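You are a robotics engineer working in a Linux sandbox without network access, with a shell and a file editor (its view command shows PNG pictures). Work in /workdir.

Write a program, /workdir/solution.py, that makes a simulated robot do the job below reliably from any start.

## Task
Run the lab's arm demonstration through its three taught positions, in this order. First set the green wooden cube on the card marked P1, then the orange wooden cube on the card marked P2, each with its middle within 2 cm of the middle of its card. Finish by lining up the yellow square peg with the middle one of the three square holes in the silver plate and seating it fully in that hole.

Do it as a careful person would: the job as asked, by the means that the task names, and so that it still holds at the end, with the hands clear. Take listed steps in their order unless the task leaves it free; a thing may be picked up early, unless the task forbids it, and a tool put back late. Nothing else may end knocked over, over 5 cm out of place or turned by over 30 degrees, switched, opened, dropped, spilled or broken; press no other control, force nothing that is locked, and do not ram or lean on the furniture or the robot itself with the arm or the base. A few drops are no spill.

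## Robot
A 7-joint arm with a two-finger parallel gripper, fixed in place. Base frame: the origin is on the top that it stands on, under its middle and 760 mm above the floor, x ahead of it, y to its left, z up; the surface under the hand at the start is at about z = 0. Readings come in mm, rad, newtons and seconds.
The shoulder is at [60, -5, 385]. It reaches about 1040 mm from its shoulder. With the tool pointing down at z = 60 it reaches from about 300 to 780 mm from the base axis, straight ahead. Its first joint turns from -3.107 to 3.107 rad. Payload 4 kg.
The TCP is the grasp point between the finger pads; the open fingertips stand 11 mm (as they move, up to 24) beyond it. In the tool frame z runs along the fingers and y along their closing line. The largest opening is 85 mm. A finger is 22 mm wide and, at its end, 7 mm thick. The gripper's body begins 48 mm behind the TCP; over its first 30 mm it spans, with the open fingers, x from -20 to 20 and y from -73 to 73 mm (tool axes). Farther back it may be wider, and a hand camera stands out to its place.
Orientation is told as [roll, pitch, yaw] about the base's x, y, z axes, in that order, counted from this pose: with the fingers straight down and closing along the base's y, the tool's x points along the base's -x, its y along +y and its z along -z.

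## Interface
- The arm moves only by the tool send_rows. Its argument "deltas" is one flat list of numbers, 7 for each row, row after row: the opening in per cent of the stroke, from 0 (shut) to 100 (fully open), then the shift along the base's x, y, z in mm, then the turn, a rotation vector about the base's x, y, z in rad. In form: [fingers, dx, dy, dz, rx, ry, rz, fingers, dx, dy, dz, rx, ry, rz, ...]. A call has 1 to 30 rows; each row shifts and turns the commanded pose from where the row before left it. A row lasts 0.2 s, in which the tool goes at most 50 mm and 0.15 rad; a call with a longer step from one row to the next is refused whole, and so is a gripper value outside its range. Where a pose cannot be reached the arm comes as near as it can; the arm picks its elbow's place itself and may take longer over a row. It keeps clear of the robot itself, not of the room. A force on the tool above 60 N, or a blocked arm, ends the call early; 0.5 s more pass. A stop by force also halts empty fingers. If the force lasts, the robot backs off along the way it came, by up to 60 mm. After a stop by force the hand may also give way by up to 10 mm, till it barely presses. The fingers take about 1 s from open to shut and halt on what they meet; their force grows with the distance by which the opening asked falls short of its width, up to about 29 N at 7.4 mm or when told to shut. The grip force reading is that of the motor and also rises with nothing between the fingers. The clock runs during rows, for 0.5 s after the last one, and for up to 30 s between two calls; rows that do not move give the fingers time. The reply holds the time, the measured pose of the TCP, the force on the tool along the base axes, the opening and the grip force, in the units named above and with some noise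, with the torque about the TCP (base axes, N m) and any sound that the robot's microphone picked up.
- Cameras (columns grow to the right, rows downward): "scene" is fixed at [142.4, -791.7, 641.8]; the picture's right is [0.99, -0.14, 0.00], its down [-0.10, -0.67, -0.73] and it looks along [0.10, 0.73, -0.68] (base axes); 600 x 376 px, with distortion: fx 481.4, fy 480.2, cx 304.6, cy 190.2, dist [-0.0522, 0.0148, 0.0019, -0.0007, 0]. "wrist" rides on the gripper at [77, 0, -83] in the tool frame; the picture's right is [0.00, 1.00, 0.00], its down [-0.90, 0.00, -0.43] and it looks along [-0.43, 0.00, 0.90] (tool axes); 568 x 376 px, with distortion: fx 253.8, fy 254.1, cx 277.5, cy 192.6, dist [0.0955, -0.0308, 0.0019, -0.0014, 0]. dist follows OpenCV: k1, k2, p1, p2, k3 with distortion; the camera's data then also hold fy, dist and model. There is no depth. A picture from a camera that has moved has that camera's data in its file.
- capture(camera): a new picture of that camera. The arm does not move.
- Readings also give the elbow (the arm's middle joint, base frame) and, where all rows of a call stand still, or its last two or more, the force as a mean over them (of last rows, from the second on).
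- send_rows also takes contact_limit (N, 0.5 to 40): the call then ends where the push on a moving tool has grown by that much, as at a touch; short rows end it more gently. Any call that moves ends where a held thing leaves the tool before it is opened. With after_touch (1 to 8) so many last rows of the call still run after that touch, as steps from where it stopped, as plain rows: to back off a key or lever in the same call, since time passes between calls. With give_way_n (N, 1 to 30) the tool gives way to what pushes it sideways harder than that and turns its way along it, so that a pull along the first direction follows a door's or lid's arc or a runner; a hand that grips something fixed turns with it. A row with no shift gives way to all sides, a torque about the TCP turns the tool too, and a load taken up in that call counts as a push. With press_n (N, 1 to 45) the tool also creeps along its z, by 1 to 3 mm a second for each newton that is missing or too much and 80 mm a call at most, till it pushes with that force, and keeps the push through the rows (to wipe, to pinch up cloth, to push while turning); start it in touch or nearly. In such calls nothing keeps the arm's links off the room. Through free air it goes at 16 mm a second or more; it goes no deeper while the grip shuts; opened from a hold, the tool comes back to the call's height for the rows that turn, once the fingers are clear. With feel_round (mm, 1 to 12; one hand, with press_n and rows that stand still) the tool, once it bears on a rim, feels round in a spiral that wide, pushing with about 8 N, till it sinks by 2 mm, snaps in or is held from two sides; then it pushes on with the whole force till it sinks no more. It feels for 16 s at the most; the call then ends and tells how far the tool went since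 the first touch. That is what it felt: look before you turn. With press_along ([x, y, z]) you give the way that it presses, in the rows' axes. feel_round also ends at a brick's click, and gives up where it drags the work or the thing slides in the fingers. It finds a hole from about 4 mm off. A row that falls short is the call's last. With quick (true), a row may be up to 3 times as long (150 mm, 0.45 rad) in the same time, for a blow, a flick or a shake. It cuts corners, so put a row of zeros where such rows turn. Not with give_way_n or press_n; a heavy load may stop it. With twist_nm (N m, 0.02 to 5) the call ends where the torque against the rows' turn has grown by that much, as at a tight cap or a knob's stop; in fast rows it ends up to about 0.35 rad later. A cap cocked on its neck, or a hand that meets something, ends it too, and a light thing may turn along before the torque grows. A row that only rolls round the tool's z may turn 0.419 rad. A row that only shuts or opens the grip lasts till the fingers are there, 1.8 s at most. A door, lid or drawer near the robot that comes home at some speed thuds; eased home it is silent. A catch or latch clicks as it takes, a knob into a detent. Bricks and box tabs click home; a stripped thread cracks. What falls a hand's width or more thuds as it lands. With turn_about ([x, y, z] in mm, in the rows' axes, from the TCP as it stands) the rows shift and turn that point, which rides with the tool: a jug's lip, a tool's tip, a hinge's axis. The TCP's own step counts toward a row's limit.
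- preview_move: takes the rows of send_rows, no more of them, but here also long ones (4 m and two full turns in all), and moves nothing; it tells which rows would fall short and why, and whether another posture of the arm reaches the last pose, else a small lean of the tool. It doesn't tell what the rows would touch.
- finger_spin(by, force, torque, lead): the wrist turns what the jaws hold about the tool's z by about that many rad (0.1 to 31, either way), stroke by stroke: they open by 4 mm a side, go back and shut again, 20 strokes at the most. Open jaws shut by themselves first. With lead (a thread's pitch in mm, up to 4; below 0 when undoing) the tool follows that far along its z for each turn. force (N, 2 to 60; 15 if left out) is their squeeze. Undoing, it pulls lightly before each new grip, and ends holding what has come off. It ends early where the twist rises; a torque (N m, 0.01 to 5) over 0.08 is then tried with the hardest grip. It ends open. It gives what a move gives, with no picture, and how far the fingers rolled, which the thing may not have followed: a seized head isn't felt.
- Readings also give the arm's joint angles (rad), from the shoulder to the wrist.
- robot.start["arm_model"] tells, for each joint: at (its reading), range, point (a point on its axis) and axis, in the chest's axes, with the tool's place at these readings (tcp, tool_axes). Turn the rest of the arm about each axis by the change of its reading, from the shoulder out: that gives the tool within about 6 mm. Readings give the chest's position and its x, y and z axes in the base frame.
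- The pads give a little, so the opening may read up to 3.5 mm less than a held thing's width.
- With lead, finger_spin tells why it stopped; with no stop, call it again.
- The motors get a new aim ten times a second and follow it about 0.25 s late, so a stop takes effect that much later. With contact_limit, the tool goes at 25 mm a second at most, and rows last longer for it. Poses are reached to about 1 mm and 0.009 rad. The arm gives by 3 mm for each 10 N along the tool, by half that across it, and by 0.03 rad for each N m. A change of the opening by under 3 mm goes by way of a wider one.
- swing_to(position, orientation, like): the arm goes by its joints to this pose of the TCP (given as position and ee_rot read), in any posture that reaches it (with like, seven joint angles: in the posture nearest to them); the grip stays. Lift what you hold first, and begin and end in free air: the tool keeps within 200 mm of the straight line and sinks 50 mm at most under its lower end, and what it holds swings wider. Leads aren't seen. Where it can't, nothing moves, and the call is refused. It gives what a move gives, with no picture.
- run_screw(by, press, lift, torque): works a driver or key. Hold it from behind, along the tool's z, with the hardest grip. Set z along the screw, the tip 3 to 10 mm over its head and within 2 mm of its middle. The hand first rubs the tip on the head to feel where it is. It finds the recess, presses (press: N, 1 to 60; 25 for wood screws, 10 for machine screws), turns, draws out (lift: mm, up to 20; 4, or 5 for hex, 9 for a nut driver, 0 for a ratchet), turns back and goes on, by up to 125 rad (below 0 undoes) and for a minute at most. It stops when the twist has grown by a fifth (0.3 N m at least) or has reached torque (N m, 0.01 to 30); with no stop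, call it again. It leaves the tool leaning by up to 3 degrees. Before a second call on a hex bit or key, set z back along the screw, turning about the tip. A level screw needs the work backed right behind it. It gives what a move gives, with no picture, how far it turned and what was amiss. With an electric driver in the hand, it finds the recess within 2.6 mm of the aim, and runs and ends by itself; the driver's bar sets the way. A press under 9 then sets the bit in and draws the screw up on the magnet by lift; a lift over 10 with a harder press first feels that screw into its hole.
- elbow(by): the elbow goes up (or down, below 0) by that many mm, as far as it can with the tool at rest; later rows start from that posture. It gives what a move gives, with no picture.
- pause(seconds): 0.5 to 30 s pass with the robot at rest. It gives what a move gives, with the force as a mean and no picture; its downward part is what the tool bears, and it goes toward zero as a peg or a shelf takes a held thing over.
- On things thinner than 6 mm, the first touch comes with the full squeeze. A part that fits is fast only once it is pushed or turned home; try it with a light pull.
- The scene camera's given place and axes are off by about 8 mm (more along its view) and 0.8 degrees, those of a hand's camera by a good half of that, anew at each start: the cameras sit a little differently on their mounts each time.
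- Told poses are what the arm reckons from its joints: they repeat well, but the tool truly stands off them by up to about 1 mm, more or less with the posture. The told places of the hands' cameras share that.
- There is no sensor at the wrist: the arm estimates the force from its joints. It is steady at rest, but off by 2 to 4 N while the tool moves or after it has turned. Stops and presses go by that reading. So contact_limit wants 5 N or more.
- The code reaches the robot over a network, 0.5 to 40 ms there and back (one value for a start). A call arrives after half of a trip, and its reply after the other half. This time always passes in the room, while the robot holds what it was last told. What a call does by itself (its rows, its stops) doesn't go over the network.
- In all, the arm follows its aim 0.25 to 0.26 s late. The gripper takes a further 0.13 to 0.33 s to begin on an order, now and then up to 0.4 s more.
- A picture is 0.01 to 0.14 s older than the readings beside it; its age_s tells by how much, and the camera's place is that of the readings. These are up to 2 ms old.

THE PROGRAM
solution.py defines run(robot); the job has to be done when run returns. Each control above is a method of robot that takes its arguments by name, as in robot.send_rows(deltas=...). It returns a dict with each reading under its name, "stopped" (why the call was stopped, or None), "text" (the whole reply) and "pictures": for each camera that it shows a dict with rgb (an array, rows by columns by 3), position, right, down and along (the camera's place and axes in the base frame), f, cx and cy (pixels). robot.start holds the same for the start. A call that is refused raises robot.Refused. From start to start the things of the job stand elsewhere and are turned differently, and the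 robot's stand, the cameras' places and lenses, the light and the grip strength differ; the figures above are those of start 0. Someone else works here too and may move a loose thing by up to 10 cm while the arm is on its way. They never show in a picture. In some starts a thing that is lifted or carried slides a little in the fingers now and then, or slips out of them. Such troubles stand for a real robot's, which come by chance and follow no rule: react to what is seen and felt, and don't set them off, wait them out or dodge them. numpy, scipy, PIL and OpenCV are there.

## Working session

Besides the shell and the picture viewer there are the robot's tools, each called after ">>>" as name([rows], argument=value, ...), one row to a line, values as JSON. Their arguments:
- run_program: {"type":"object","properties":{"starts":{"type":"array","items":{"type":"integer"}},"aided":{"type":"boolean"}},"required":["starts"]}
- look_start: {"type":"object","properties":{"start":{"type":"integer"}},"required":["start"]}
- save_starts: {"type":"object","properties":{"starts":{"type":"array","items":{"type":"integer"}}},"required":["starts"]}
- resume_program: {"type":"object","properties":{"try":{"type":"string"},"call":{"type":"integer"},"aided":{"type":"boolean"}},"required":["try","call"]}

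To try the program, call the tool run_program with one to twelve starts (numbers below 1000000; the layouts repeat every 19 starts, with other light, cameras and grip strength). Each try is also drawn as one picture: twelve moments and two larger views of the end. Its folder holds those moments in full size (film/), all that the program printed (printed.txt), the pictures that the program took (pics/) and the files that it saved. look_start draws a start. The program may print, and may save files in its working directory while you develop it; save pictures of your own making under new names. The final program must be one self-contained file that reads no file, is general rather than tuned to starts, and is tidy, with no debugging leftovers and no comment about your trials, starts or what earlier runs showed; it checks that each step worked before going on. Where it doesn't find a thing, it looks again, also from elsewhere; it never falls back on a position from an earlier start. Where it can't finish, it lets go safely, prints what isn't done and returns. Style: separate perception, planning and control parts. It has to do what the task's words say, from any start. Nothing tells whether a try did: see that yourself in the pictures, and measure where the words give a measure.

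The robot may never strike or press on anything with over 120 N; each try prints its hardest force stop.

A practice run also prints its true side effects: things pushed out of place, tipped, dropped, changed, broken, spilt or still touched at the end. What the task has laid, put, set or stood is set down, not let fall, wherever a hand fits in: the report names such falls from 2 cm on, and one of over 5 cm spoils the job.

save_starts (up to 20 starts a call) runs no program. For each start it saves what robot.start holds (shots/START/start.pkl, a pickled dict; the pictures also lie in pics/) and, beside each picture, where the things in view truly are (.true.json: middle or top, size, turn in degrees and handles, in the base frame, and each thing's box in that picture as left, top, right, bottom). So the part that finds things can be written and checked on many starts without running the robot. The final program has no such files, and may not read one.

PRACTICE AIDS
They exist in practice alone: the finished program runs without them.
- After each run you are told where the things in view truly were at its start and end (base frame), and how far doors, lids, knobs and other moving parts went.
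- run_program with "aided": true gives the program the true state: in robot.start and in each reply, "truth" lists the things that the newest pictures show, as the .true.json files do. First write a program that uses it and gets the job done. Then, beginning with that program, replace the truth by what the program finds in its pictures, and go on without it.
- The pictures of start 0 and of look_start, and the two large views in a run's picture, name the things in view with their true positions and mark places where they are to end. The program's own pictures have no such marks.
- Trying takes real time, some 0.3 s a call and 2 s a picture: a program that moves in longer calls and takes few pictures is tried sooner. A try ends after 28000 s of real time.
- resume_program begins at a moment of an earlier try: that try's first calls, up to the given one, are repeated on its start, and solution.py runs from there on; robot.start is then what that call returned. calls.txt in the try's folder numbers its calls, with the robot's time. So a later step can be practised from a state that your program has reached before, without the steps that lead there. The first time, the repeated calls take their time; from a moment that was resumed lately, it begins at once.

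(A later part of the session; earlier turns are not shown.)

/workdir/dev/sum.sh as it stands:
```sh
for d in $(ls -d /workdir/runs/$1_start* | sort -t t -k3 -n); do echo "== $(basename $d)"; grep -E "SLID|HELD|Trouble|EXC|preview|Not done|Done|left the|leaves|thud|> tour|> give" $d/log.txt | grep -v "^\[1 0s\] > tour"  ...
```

>>> run_program(starts=[39,42,45,46,47,64,65,55], aided=true)

```text
start 39: the program ran to its end; ended at 156 s after 104 calls; force stops 0; side effects: none; picture: runs/016_start39/film.png
truly, at the start (base frame, mm): wooden cube middle [161.0, -70.0, 20.0], turned -171.0 degrees; first taught point top [74.0, -265.0, 0.0], turned -45.0 degrees; wooden cube middle [349.0, -221.0, 20.0], turned 168.0 degrees; second taught point top [145.0, -336.0, 0.0], turned -45.0 degrees; square peg middle [236.0, -298.0, 38.0], turned -84.0 degrees; medium square hole top [280.0, -421.0, 6.0], turned -45.0 degrees; square peg middle [361.0, -340.0, 38.0], turned -40.0 degrees; square peg middle [262.0, -241.0, 38.0], turned -54.0 degrees; servo button middle [465.0, -595.0, 54.0], slid to -0.0 (shut 0.0, open 4.0); hex key middle [446.0, -375.0, 3.0], turned 35.0 degrees; console power switch middle [519.0, -548.0, 61.0], turned to 0.0 degrees (shut 0.0, open 90.0); upright button middle [501.0, -631.0, 54.0], slid to -0.0 (shut 0.0, open 4.0); marker pen middle [354.0, -778.0, 9.0], turned -45.0 degrees
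truly, at the end (base frame, mm): wooden cube middle [76.0, -265.0, 20.0], turned -164.0 degrees; first taught point top [74.0, -265.0, 0.0], turned -45.0 degrees; wooden cube middle [145.0, -337.0, 20.0], turned 165.0 degrees; second taught point top [145.0, -336.0, 0.0], turned -45.0 degrees; square peg middle [280.0, -421.0, 44.0], turned -135.0 degrees; medium square hole top [280.0, -421.0, 6.0], turned -45.0 degrees; square peg middle [262.0, -241.0, 38.0], turned -54.0 degrees; square peg middle [361.0, -340.0, 38.0], turned -40.0 degrees; hex key middle [446.0, -375.0, 3.0], turned 35.0 degrees; servo button middle [465.0, -595.0, 54.0], slid to -0.0 (shut 0.0, open 4.0); cross screwdriver middle [545.0, -297.0, 15.0], turned -25.0 degrees; console power switch middle [519.0, -548.0, 61.0], turned to 0.0 degrees (shut 0.0, open 90.0)
truly, parts that move: servo button slides from 0 (shut) to 4 (open) mm: -0 at the start, -0 to -0 on the way, -0 at the end; console power switch turns from 0 (shut) to 90 (open) degrees: 0 at the start, 0 to 0 on the way, 0 at the end; upright button slides from 0 (shut) to 4 (open) mm: -0 at the start, -0 to -0 on the way, -0 at the end; joint selector turns from -68 (shut) to 68 (open) degrees: -67.5 at the start, -67.5 to -67.5 on the way, -67.5 at the end; run button slides from 0 (shut) to 4 (open) mm: -0 at the start, -0 to -0 on the way, -0 at the end

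start 42: the program ran to its end; ended at 166 s after 109 calls; force stops 0; side effects: none; picture: runs/016_start42/film.png
truly, at the start (base frame, mm): wooden cube middle [241.0, -74.0, 20.0], turned -5.0 degrees; first taught point top [74.0, -265.0, 0.0], turned -45.0 degrees; wooden cube middle [292.0, -189.0, 20.0], turned -129.0 degrees; second taught point top [145.0, -336.0, 0.0], turned -45.0 degrees; square peg middle [233.0, -315.0, 38.0], turned -127.0 degrees; medium square hole top [280.0, -421.0, 6.0], turned -45.0 degrees
truly, at the end (base frame, mm): wooden cube middle [76.0, -266.0, 20.0], turned -45.0 degrees; first taught point top [74.0, -265.0, 0.0], turned -45.0 degrees; wooden cube middle [144.0, -337.0, 20.0], turned 135.0 degrees; second taught point top [145.0, -336.0, 0.0], turned -45.0 degrees; square peg middle [280.0, -421.0, 44.0], turned -135.0 degrees; medium square hole top [280.0, -421.0, 6.0], turned -45.0 degrees; square peg middle [265.0, -243.0, 38.0], turned -54.0 degrees; square peg middle [364.0, -342.0, 38.0], turned -40.0 degrees; hex key middle [448.0, -377.0, 3.0], turned 35.0 degrees; cross screwdriver middle [547.0, -300.0, 15.0], turned -25.0 degrees; console power switch middle [519.0, -548.0, 61.0], turned to 0.0 degrees (shut 0.0, open 90.0)
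truly, parts that move: servo button slides from 0 (shut) to 4 (open) mm: -0 at the start, -0 to -0 on the way, -0 at the end; console power switch turns from 0 (shut) to 90 (open) degrees: 0 at the start, 0 to 0 on the way, 0 at the end; upright button slides from 0 (shut) to 4 (open) mm: -0 at the start, -0 to -0 on the way, -0 at the end; joint selector turns from -68 (shut) to 68 (open) degrees: -67.5 at the start, -67.5 to -67.5 on the way, -67.5 at the end

start 45: the program ran to its end; ended at 188 s after 130 calls; force stops 0; side effects: none; picture: runs/016_start45/film.png
truly, at the start (base frame, mm): wooden cube middle [169.0, 71.0, 20.0], turned -42.0 degrees; first taught point top [145.0, -194.0, 0.0], turned -45.0 degrees; wooden cube middle [390.0, -131.0, 20.0], turned -62.0 degrees; second taught point top [216.0, -265.0, 0.0], turned -45.0 degrees; square peg middle [279.0, -256.0, 38.0], turned -46.0 degrees; medium square hole top [351.0, -351.0, 6.0], turned -45.0 degrees; square peg middle [410.0, -247.0, 38.0], turned -40.0 degrees; cross screwdriver middle [594.0, -205.0, 15.0], turned -25.0 degrees; hex key middle [495.0, -283.0, 3.0], turned 35.0 degrees; square peg middle [311.0, -148.0, 38.0], turned -54.0 degrees; console power switch middle [590.0, -478.0, 61.0], turned to 0.0 degrees (shut 0.0, open 90.0); teaching arm upper jaw middle [853.0, -75.0, 101.0], slid to 0.0 (shut 0.0, open 11.0); power supply case middle [797.0, 38.0, 105.0], turned -45.0 degrees; bolt middle [779.0, -356.0, 23.0], turned -41.0 degrees; servo button middle [536.0, -524.0, 54.0], slid to -0.0 (shut 0.0, open 4.0); steel parts dish middle [778.0, -353.0, 21.0], turned -45.0 degrees
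truly, at the end (base frame, mm): wooden cube middle [146.0, -195.0, 20.0], turned -135.0 degrees; first taught point top [145.0, -194.0, 0.0], turned -45.0 degrees; wooden cube middle [216.0, -264.0, 20.0], turned -45.0 degrees; second taught point top [216.0, -265.0, 0.0], turned -45.0 degrees; square peg middle [351.0, -351.0, 44.0], turned -45.0 degrees; medium square hole top [351.0, -351.0, 6.0], turned -45.0 degrees; square peg middle [311.0, -148.0, 38.0], turned -54.0 degrees; square peg middle [410.0, -247.0, 38.0], turned -40.0 degrees; hex key middle [495.0, -283.0, 3.0], turned 35.0 degrees; cross screwdriver middle [594.0, -205.0, 15.0], turned -25.0 degrees; console power switch middle [590.0, -478.0, 61.0], turned to 0.0 degrees (shut 0.0, open 90.0)
truly, parts that move: console power switch turns from 0 (shut) to 90 (open) degrees: 0 at the start, 0 to 0 on the way, 0 at the end; teaching arm upper jaw slides from 0 (shut) to 11 (open) mm: 0 at the start, 0 to 0 on the way, 0 at the end; servo button slides from 0 (shut) to 4 (open) mm: -0 at the start, -0 to -0 on the way, -0 at the end; upright button slides from 0 (shut) to 4 (open) mm: -0 at the start, -0 to -0 on the way, -0 at the end; flywheel guard turns from 0 (shut) to 92 (open) degrees: -0 at the start, -0 to -0 on the way, -0 at the end; flywheel turns from 0 (shut) to 360 (open) degrees: 0 at the start, 0 to 0 on the way, 0 at the end; rig speed dial turns from -50 (shut) to 50 (open) degrees: -50 at the start, -50 to -50 on the way, -50 at the end

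start 46: the program ran to its end; ended at 160 s after 108 calls; force stops 0; side effects: none; picture: runs/016_start46/film.png
truly, at the start (base frame, mm): wooden cube middle [-150.0, 86.0, 20.0], turned 79.0 degrees; first taught point top [4.0, -194.0, 0.0], turned -45.0 degrees; wooden cube middle [114.0, -200.0, 20.0], turned 85.0 degrees; second taught point top [74.0, -265.0, 0.0], turned -45.0 degrees; square peg middle [274.0, -108.0, 38.0], turned -174.0 degrees; medium square hole top [209.0, -351.0, 6.0], turned -45.0 degrees
truly, at the end (base frame, mm): wooden cube middle [-2.0, -188.0, 20.0], turned 164.0 degrees; first taught point top [4.0, -194.0, 0.0], turned -45.0 degrees; wooden cube middle [75.0, -266.0, 20.0], turned 135.0 degrees; second taught point top [74.0, -265.0, 0.0], turned -45.0 degrees; square peg middle [210.0, -351.0, 44.0], turned -135.0 degrees; medium square hole top [209.0, -351.0, 6.0], turned -45.0 degrees; square peg middle [178.0, -157.0, 38.0], turned -54.0 degrees; square peg middle [277.0, -256.0, 38.0], turned -40.0 degrees; hex key middle [362.0, -291.0, 3.0], turned 35.0 degrees; cross screwdriver middle [461.0, -213.0, 15.0], turned -25.0 degrees; console power switch middle [449.0, -478.0, 61.0], turned to 0.0 degrees (shut 0.0, open 90.0)
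truly, parts that move: servo button slides from 0 (shut) to 4 (open) mm: -0 at the start, -0 to -0 on the way, -0 at the end; console power switch turns from 0 (shut) to 90 (open) degrees: 0 at the start, 0 to 0 on the way, 0 at the end; upright button slides from 0 (shut) to 4 (open) mm: -0 at the start, -0 to -0 on the way, -0 at the end; joint selector turns from -68 (shut) to 68 (open) degrees: -67.5 at the start, -67.5 to -67.5 on the way, -67.5 at the end; jog minus button slides from 0 (shut) to 4 (open) mm: -0 at the start, -0 to -0 on the way, -0 at the end; flywheel guard turns from 0 (shut) to 92 (open) degrees: -0 at the start, -0 to -0 on the way, -0 at the end; flywheel turns from 0 (shut) to 360 (open) degrees: 0 at the start, 0 to 0 on the way, 0 at the end; rig speed dial turns from -50 (shut) to 50 (open) degrees: -50 at the start, -50 to -50 on the way, -50 at the end

start 47: the program ran to its end; ended at 154 s after 106 calls; force stops 0; side effects: none; picture: runs/016_start47/film.png
truly, at the start (base frame, mm): wooden cube middle [296.0, -284.0, 20.0], turned -127.0 degrees; first taught point top [74.0, -265.0, 0.0], turned -45.0 degrees; wooden cube middle [404.0, -336.0, 20.0], turned 125.0 degrees; second taught point top [145.0, -336.0, 0.0], turned -45.0 degrees; square peg middle [317.0, -336.0, 38.0], turned -54.0 degrees; medium square hole top [280.0, -421.0, 6.0], turned -45.0 degrees
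truly, at the end (base frame, mm): wooden cube middle [75.0, -265.0, 20.0], turned -45.0 degrees; first taught point top [74.0, -265.0, 0.0], turned -45.0 degrees; wooden cube middle [145.0, -336.0, 20.0], turned 45.0 degrees; second taught point top [145.0, -336.0, 0.0], turned -45.0 degrees; square peg middle [280.0, -421.0, 44.0], turned -45.0 degrees; medium square hole top [280.0, -421.0, 6.0], turned -45.0 degrees; square peg middle [389.0, -212.0, 38.0], turned -54.0 degrees; square peg middle [488.0, -311.0, 38.0], turned -40.0 degrees
truly, parts that move: servo button slides from 0 (shut) to 4 (open) mm: -0 at the start, -0 to -0 on the way, -0 at the end; console power switch turns from 0 (shut) to 90 (open) degrees: 0 at the start, 0 to 0 on the way, 0 at the end; upright button slides from 0 (shut) to 4 (open) mm: -0 at the start, -0 to -0 on the way, -0 at the end; joint selector turns from -68 (shut) to 68 (open) degrees: -67.5 at the start, -67.5 to -67.5 on the way, -67.5 at the end; jog minus button slides from 0 (shut) to 4 (open) mm: -0 at the start, -0 to -0 on the way, -0 at the end

start 64: the program ran to its end; ended at 197 s after 139 calls; force stops 0; side effects: none; picture: runs/016_start64/film.png
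truly, at the start (base frame, mm): wooden cube middle [169.0, 71.0, 20.0], turned -42.0 degrees; first taught point top [145.0, -194.0, 0.0], turned -45.0 degrees; wooden cube middle [390.0, -131.0, 20.0], turned -62.0 degrees; second taught point top [216.0, -265.0, 0.0], turned -45.0 degrees; square peg middle [279.0, -256.0, 38.0], turned -46.0 degrees; medium square hole top [351.0, -351.0, 6.0], turned -45.0 degrees; square peg middle [410.0, -247.0, 38.0], turned -40.0 degrees; square peg middle [311.0, -148.0, 38.0], turned -54.0 degrees
truly, at the end (base frame, mm): wooden cube middle [147.0, -196.0, 20.0], turned -135.0 degrees; first taught point top [145.0, -194.0, 0.0], turned -45.0 degrees; wooden cube middle [216.0, -265.0, 20.0], turned -89.0 degrees; second taught point top [216.0, -265.0, 0.0], turned -45.0 degrees; square peg middle [351.0, -350.0, 44.0], turned -45.0 degrees; medium square hole top [351.0, -351.0, 6.0], turned -45.0 degrees; square peg middle [311.0, -148.0, 38.0], turned -54.0 degrees; square peg middle [410.0, -247.0, 38.0], turned -40.0 degrees; hex key middle [495.0, -283.0, 3.0], turned 35.0 degrees; cross screwdriver middle [594.0, -205.0, 15.0], turned -25.0 degrees; console power switch middle [590.0, -478.0, 61.0], turned to 0.0 degrees (shut 0.0, open 90.0)
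truly, parts that move: servo button slides from 0 (shut) to 4 (open) mm: -0 at the start, -0 to -0 on the way, -0 at the end; console power switch turns from 0 (shut) to 90 (open) degrees: 0 at the start, 0 to 0 on the way, 0 at the end; upright button slides from 0 (shut) to 4 (open) mm: -0 at the start, -0 to -0 on the way, -0 at the end; flywheel guard turns from 0 (shut) to 92 (open) degrees: -0 at the start, -0 to -0 on the way, -0 at the end; flywheel turns from 0 (shut) to 360 (open) degrees: 0 at the start, 0 to 0 on the way, 0 at the end; rig speed dial turns from -50 (shut) to 50 (open) degrees: -50 at the start, -50 to -50 on the way, -50 at the end

start 65: the program ran to its end; ended at 159 s after 108 calls; force stops 0; side effects: none; picture: runs/016_start65/film.png
truly, at the start (base frame, mm): wooden cube middle [-150.0, 86.0, 20.0], turned 78.0 degrees; first taught point top [4.0, -194.0, 0.0], turned -45.0 degrees; wooden cube middle [114.0, -200.0, 20.0], turned 85.0 degrees; second taught point top [74.0, -265.0, 0.0], turned -45.0 degrees; square peg middle [274.0, -108.0, 38.0], turned -174.0 degrees; medium square hole top [209.0, -351.0, 6.0], turned -45.0 degrees; cross screwdriver middle [461.0, -214.0, 15.0], turned -25.0 degrees; hex key middle [362.0, -291.0, 3.0], turned 35.0 degrees; console power switch middle [449.0, -478.0, 61.0], turned to 0.0 degrees (shut 0.0, open 90.0); square peg middle [277.0, -256.0, 38.0], turned -40.0 degrees; bolt middle [625.0, -382.0, 23.0], turned -45.0 degrees; bolt middle [646.0, -365.0, 23.0], turned -41.0 degrees; bolt middle [668.0, -348.0, 23.0], turned -37.0 degrees; steel parts dish middle [645.0, -362.0, 21.0], turned -45.0 degrees; joint selector middle [497.0, -532.0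, 61.0], turned to -67.5 degrees (shut -68.0, open 68.0); teaching arm wrist middle [772.0, -135.0, 149.0], turned to -0.0 degrees (shut -5.0, open 80.0)
truly, at the end (base frame, mm): wooden cube middle [3.0, -195.0, 20.0], turned 150.0 degrees; first taught point top [4.0, -194.0, 0.0], turned -45.0 degrees; wooden cube middle [75.0, -265.0, 20.0], turned 135.0 degrees; second taught point top [74.0, -265.0, 0.0], turned -45.0 degrees; square peg middle [209.0, -350.0, 44.0], turned -135.0 degrees; medium square hole top [209.0, -351.0, 6.0], turned -45.0 degrees; square peg middle [178.0, -157.0, 38.0], turned -54.0 degrees; square peg middle [277.0, -256.0, 38.0], turned -40.0 degrees; hex key middle [362.0, -291.0, 3.0], turned 35.0 degrees; cross screwdriver middle [461.0, -214.0, 15.0], turned -25.0 degrees; servo button middle [394.0, -525.0, 54.0], slid to -0.0 (shut 0.0, open 4.0); console power switch middle [449.0, -478.0, 61.0], turned to 0.0 degrees (shut 0.0, open 90.0)
truly, parts that move: console power switch turns from 0 (shut) to 90 (open) degrees: 0 at the start, 0 to 0 on the way, 0 at the end; joint selector turns from -68 (shut) to 68 (open) degrees: -67.5 at the start, -67.5 to -67.5 on the way, -67.5 at the end; teaching arm wrist turns from -5 (shut) to 80 (open) degrees: -0 at the start, -0 to -0 on the way, -0 at the end; servo button slides from 0 (shut) to 4 (open) mm: -0 at the start, -0 to -0 on the way, -0 at the end; upright button slides from 0 (shut) to 4 (open) mm: -0 at the start, -0 to -0 on the way, -0 at the end; run button slides from 0 (shut) to 4 (open) mm: -0 at the start, -0 to -0 on the way, -0 at the end; flywheel guard turns from 0 (shut) to 92 (open) degrees: -0 at the start, -0 to -0 on the way, -0 at the end; flywheel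 turns from 0 (shut) to 360 (open) degrees: 0 at the start, 0 to 0 on the way, 0 at the end

start 55: the program ran to its end; ended at 148 s after 101 calls; force stops 0; side effects: none; picture: runs/016_start55/film.png
truly, at the start (base frame, mm): wooden cube middle [-1.0, -173.0, 20.0], turned -73.0 degrees; first taught point top [74.0, -265.0, 0.0], turned -45.0 degrees; wooden cube middle [356.0, -370.0, 20.0], turned -118.0 degrees; second taught point top [145.0, -336.0, 0.0], turned -45.0 degrees; square peg middle [386.0, -298.0, 38.0], turned 72.0 degrees; medium square hole top [280.0, -421.0, 6.0], turned -45.0 degrees; square peg middle [456.0, -343.0, 38.0], turned -40.0 degrees; square peg middle [356.0, -245.0, 38.0], turned -54.0 degrees; servo button middle [465.0, -595.0, 54.0], slid to -0.0 (shut 0.0, open 4.0); console power switch middle [519.0, -548.0, 61.0], turned to 0.0 degrees (shut 0.0, open 90.0); upright button middle [501.0, -631.0, 54.0], slid to -0.0 (shut 0.0, open 4.0); hex key middle [540.0, -379.0, 3.0], turned 35.0 degrees; joint selector middle [568.0, -603.0, 61.0], turned to -67.5 degrees (shut -68.0, open 68.0); run button middle [538.0, -668.0, 54.0], slid to -0.0 (shut 0.0, open 4.0); cross screwdriver middle [639.0, -301.0, 15.0], turned -25.0 degrees; jog minus button middle [610.0, -660.0, 54.0], slid to -0.0 (shut 0.0, open 4.0)
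truly, at the end (base frame, mm): wooden cube middle [75.0, -265.0, 20.0], turned -45.0 degrees; first taught point top [74.0, -265.0, 0.0], turned -45.0 degrees; wooden cube middle [145.0, -336.0, 20.0], turned -45.0 degrees; second taught point top [145.0, -336.0, 0.0], turned -45.0 degrees; square peg middle [280.0, -421.0, 44.0], turned 135.0 degrees; medium square hole top [280.0, -421.0, 6.0], turned -45.0 degrees; square peg middle [356.0, -245.0, 38.0], turned -54.0 degrees; square peg middle [456.0, -343.0, 38.0], turned -40.0 degrees; servo button middle [465.0, -595.0, 54.0], slid to -0.0 (shut 0.0, open 4.0); console power switch middle [519.0, -548.0, 61.0], turned to 0.0 degrees (shut 0.0, open 90.0); hex key middle [540.0, -379.0, 3.0], turned 35.0 degrees
truly, parts that move: servo button slides from 0 (shut) to 4 (open) mm: -0 at the start, -0 to -0 on the way, -0 at the end; console power switch turns from 0 (shut) to 90 (open) degrees: 0 at the start, 0 to 0 on the way, 0 at the end; upright button slides from 0 (shut) to 4 (open) mm: -0 at the start, -0 to -0 on the way, -0 at the end; joint selector turns from -68 (shut) to 68 (open) degrees: -67.5 at the start, -67.5 to -67.5 on the way, -67.5 at the end; run button slides from 0 (shut) to 4 (open) mm: -0 at the start, -0 to -0 on the way, -0 at the end; jog minus button slides from 0 (shut) to 4 (open) mm: -0 at the start, -0 to -0 on the way, -0 at the end; park button slides from 0 (shut) to 4 (open) mm: -0 at the start, -0 to -0 on the way, -0 at the end
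```

```bash
cd /workdir/dev; sh sum.sh 016 170
```

```text
== 016_start39
[28 48s] SLID [ 1.4 -0.4 10.5] change [ 0.8 -0.4  0.1] 3.0 world [158.8 -72.2  36. ] bottom 14.9
[104 156s] Done: both cubes are on their cards and the peg is seated.
== 016_start42
[109 165s] Done: both cubes are on their cards and the peg is seated.
== 016_start45
[30 55s] SLID [ 0.2  0.2 35.2] change [ 5.9  0.5 16.2] 0.0 world [213.7  -2.2  19.5] bottom -0.8
[39 64s] Trouble: the green cube is not yet in its place
[130 188s] Done: both cubes are on their cards and the peg is seated.
== 016_start46
[31 54s] SLID [-0.1  0.7  8.5] change [ 0.3  0.5 -0.4] -2.4 world [-162.1  -28.9   36.1] bottom 15.2
[43 68s] SLID [-1.3  0.5  9.4] change [-0.3 -0.2 -0.5] 2.7 world [  -1.9 -186.7   20.1] bottom -1.0
[108 160s] Done: both cubes are on their cards and the peg is seated.
== 016_start47
[73 107s]    preview: would fall short: row 7, 8, 9, 10, 11, 12, 13, 14, 15, 16, 17, 18, 19 (row 7: joint 7 at its end (1 is at the shoulder); short by 11.0 mm and 0.105 
[74 107s]    preview: would fall short: row 7, 8, 9, 10, 11, 12, 13, 14, 15, 16, 17, 18, 19 (row 7: joint 7 at its end (1 is at the shoulder); short by 11.0 mm and 0.105 
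[106 154s] Done: both cubes are on their cards and the peg is seated.
== 016_start55
[101 148s] Done: both cubes are on their cards and the peg is seated.
== 016_start64
[27 49s] SLID [ 0.2 -0.8 32.3] change [ 5.4 -0.8 14.1] 0.0 world [167.   71.   20.9] bottom 0.9
[33 54s] SLID [-0.  -0.8 31.6] change [ 0.2 -0.5 -0.9] 2.5 world [166.6  71.   19.9] bottom -0.9
[36 59s] Trouble: the green cube is not yet in its place
[59 90s] SLID [-3.   0.2 24.9] change [2.3 0.7 5.4] 3.5 world [215.6 -92.6  38. ] bottom 16.8
[95 139s] SLID [-3.2 -0.3 22.8] change [-2.5  0.1 16.1] 3.9 world [ 212.8 -265.7   20. ] bottom -1.5
[98 141s] SLID [-4.5  0.1 23.7] change [-1.3  0.4  0.9] -3.8 world [ 211.2 -265.9   35. ] bottom 14.9
[139 197s] Done: both cubes are on their cards and the peg is seated.
== 016_start65
[31 54s] SLID [0.7 0.7 7.8] change [-0.1  0.5 -0.3] -2.7 world [-164.6  -37.    36. ] bottom 15.0
[37 60s] SLID [-0.1  0.7  8.8] change [-0.7 -0.   0.6] 2.4 world [ -42.5 -203.9   36.4] bottom 15.8
[108 159s] Done: both cubes are on their cards and the peg is seated.
```

```bash
cd /workdir; wc -l src/*.py; cat dev/build.sh; cat src/p0_head.py src/p1_geometry.py
```

```text
   52 src/p0_head.py
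  132 src/p1_geometry.py
  585 src/p2_perception.py
  409 src/p3_planning.py
  136 src/p4_control.py
  340 src/p5_task.py
 1654 total
cd /workdir/src; cat p[0-9]_*.py > /workdir/dev/sol.py
if [ "$1" = dev ]; then cat /workdir/dev/sol.py $2 /workdir/dev/wrap.py > /workdir/solution.py; fi
if [ "$1" = final ]; then cp /workdir/dev/sol.py /workdir/solution.py; fi
"""Arm demonstration: green cube on card P1, orange cube on card P2, yellow peg in the middle hole.

Lengths are in mm and angles in rad, in the robot's base frame, where the table top is z = 0.
The parts of this file are geometry, perception, planning, control and the task itself.
"""
import itertools
from contextlib import suppress
from dataclasses import dataclass, replace
from functools import cached_property, lru_cache

import cv2
import numpy as np
from scipy import ndimage
from scipy.optimize import least_squares
from scipy.sparse import csr_matrix
from scipy.sparse.csgraph import dijkstra
from scipy.spatial import cKDTree
from scipy.spatial.transform import Rotation

GREEN, ORANGE, YELLOW = "green cube", "orange cube", "yellow peg"
PLATE = "silver plate"

# The loose wooden blocks: the range of hue in degrees, and the size when standing.
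BLOCKS = {
    GREEN: ((110, 160), (40, 40, 40)),
    ORANGE: ((13, 34), (40, 40, 40)),
    YELLOW: ((34, 66), (30, 30, 75)),
    "red peg": ((-15, 12), (24, 24, 75)),
    "blue peg": ((200, 245), (36, 36, 75)),
}
EDGE_ROUNDING = 0.8

# The cards: a dark square frame round lettering, given as pen strokes from the card's middle.
CARD_FRAME = 33.5
LETTER_P = [[(-15, -9), (-15, 8.7), (-6, 8.7), (-2.5, 7), (-1.5, 4), (-2.5, 1), (-6, -1), (-15, -1)]]
CARD_STROKES = {
    "P1": LETTER_P + [[(4.5, 6), (10.5, 9), (10.5, -8.5)], [(4.5, -8.5), (16, -8.5)]],
    "P2": LETTER_P + [[(4.5, 5.5), (6, 8.3), (10, 9.3), (13.5, 8.3), (15, 5), (13, 1), (6, -5), (4.5, -8.5),
                       (16, -8.5)]],
}

# The plate, from its middle: four dark screws, and three holes as (place along it, width).
PLATE_SIZE = (180, 80, 28)
PLATE_SCREWS = (82, 31, 28.6)
PLATE_HOLES = ((-58, 24.5), (-4, 30.5), (56, 36.5))
HOLE_FLOOR = 6.0


# Keep-out zones round the bench's fixed equipment, as ranges along, across and up from the plate.
EQUIPMENT = (((-790, -85), (560, 610), (0, 500)),  # whiteboard
             ((-960, -692), (-5, 265), (0, 80)),  # motor test rig
             ((200, 475), (-25, 195), (0, 75)))  # teach console

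# ---------------------------------------------------------------------------------------------
# Geometry
# ---------------------------------------------------------------------------------------------

UP = np.array([0.0, 0.0, 1.0])
TOOL_DOWN = np.diag([-1.0, 1.0, -1.0])
CORNERS = np.array(list(itertools.product((-1.0, 1.0), repeat=3)))
QUADRANTS = np.array([(1.0, 1.0), (-1.0, 1.0), (-1.0, -1.0), (1.0, -1.0)])


def wrap(angle, period=2 * np.pi):
    return (angle + period / 2) % period - period / 2


def level(angle):
    """The horizontal unit vector at this angle."""
    return np.array([np.cos(angle), np.sin(angle), 0.0])


def about_z(angle):
    c, s = np.cos(angle), np.sin(angle)
    return np.array([[c, -s, 0.0], [s, c, 0.0], [0.0, 0.0, 1.0]])


def about_y(angle):
    c, s = np.cos(angle), np.sin(angle)
    return np.array([[c, 0.0, s], [0.0, 1.0, 0.0], [-s, 0.0, c]])


def flat_distance(a, b):
    return float(np.hypot(a[0] - b[0], a[1] - b[1]))


def rectangle(spot, half_x, half_y, z):
    """The four corners of a level rectangle at spot = (x, y, yaw)."""
    corners = np.c_[QUADRANTS * (half_x, half_y), np.full(4, z)]
    return corners @ about_z(spot[2]).T + (spot[0], spot[1], 0.0)


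@dataclass(frozen=True, eq=False)
class Pose:
    """A tool pose with a level closing line. The hand camera looks toward the heading, which is
    never wrapped, and the fingers lean that way by the pitch."""
    position: np.ndarray
    heading: float
    pitch: float = 0.0

    @cached_property
    def axes(self):
        return about_z(self.heading) @ about_y(-self.pitch) @ TOOL_DOWN

    def shifted(self, shift):
        return replace(self, position=self.position + shift)

    def backed_off(self, distance):
        return self.shifted(-distance * self.axes[:, 2])

    def at_height(self, z):
        return self.shifted((z - self.position[2]) * UP)

    def toward(self, other, part):
        return Pose(self.position + part * (other.position - self.position),
                    self.heading + part * (other.heading - self.heading),
                    self.pitch + part * (other.pitch - self.pitch))

    def turn_to(self, other):
        return float(np.hypot(other.heading - self.heading, other.pitch - self.pitch))


@dataclass(frozen=True, eq=False)
class Box:
    centre: np.ndarray
    axes: np.ndarray
    half: np.ndarray

    @staticmethod
    def resting(spot, size, floor=0.0):
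        return Box(np.array([spot[0], spot[1], floor + size[2] / 2]), about_z(spot[2]), np.array(size) / 2)

    @staticmethod
    def spanning(*ranges):
        ranges = np.array(ranges, float)
        return Box(ranges.mean(axis=1), np.eye(3), np.abs(ranges[:, 1] - ranges[:, 0]) / 2)

    @property
    def corners(self):
        return self.centre + (CORNERS * self.half) @ self.axes.T

    @property
    def yaw(self):
        return float(np.arctan2(self.axes[1, 0], self.axes[0, 0]))

    @property
    def bottom(self):
        return float(self.centre[2] - np.abs(self.axes[2]) @ self.half)

    @property
    def top(self):
        return float(self.centre[2] + np.abs(self.axes[2]) @ self.half)

    @property
    def leans(self):
        return np.abs(self.axes[2]).max() < 0.999

    def grown(self, margin):
        return replace(self, half=self.half + margin)

    def seen_from(self, position, axes):
        """This box in the frame that has the given position and axes."""
        return Box((self.centre - position) @ axes, axes.T @ self.axes, self.half)

    def carried_by(self, position, axes):
        """This box, given in the frame that has the given position and axes, in the base frame."""
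        return Box(position + axes @ self.centre, axes @ self.axes, self.half)


def stack(boxes):
    return tuple(np.array([getattr(box, field) for box in boxes]) for field in ("centre", "axes", "half"))


def gaps(first, second, shifts=np.zeros(3)):
    """The gap between each box of one stack and each of another, by separating axes, for each
    shift of the first stack. Below 0 they overlap."""
    (centre_a, axes_a, half_a), (centre_b, axes_b, half_b) = [field[:, None] for field in first], second
    a, b = np.broadcast_arrays(axes_a.swapaxes(-1, -2), axes_b.swapaxes(-1, -2))
    normals = np.concatenate([a, b] + [np.cross(a[:, :, k:k + 1], b) for k in range(3)], axis=2)
    lengths = np.linalg.norm(normals, axis=3, keepdims=True)
    normals = np.where(lengths > 0.1, normals / np.maximum(lengths, 0.1), UP)
    reach = np.abs(normals @ axes_a) @ half_a[..., None] + np.abs(normals @ axes_b) @ half_b[..., None]
    apart = normals @ ((centre_a - centre_b)[..., None] + np.reshape(shifts, (-1, 3)).T)
    return (np.abs(apart) - reach).max(axis=2).reshape(a.shape[:2] + np.shape(shifts)[:-1])
```

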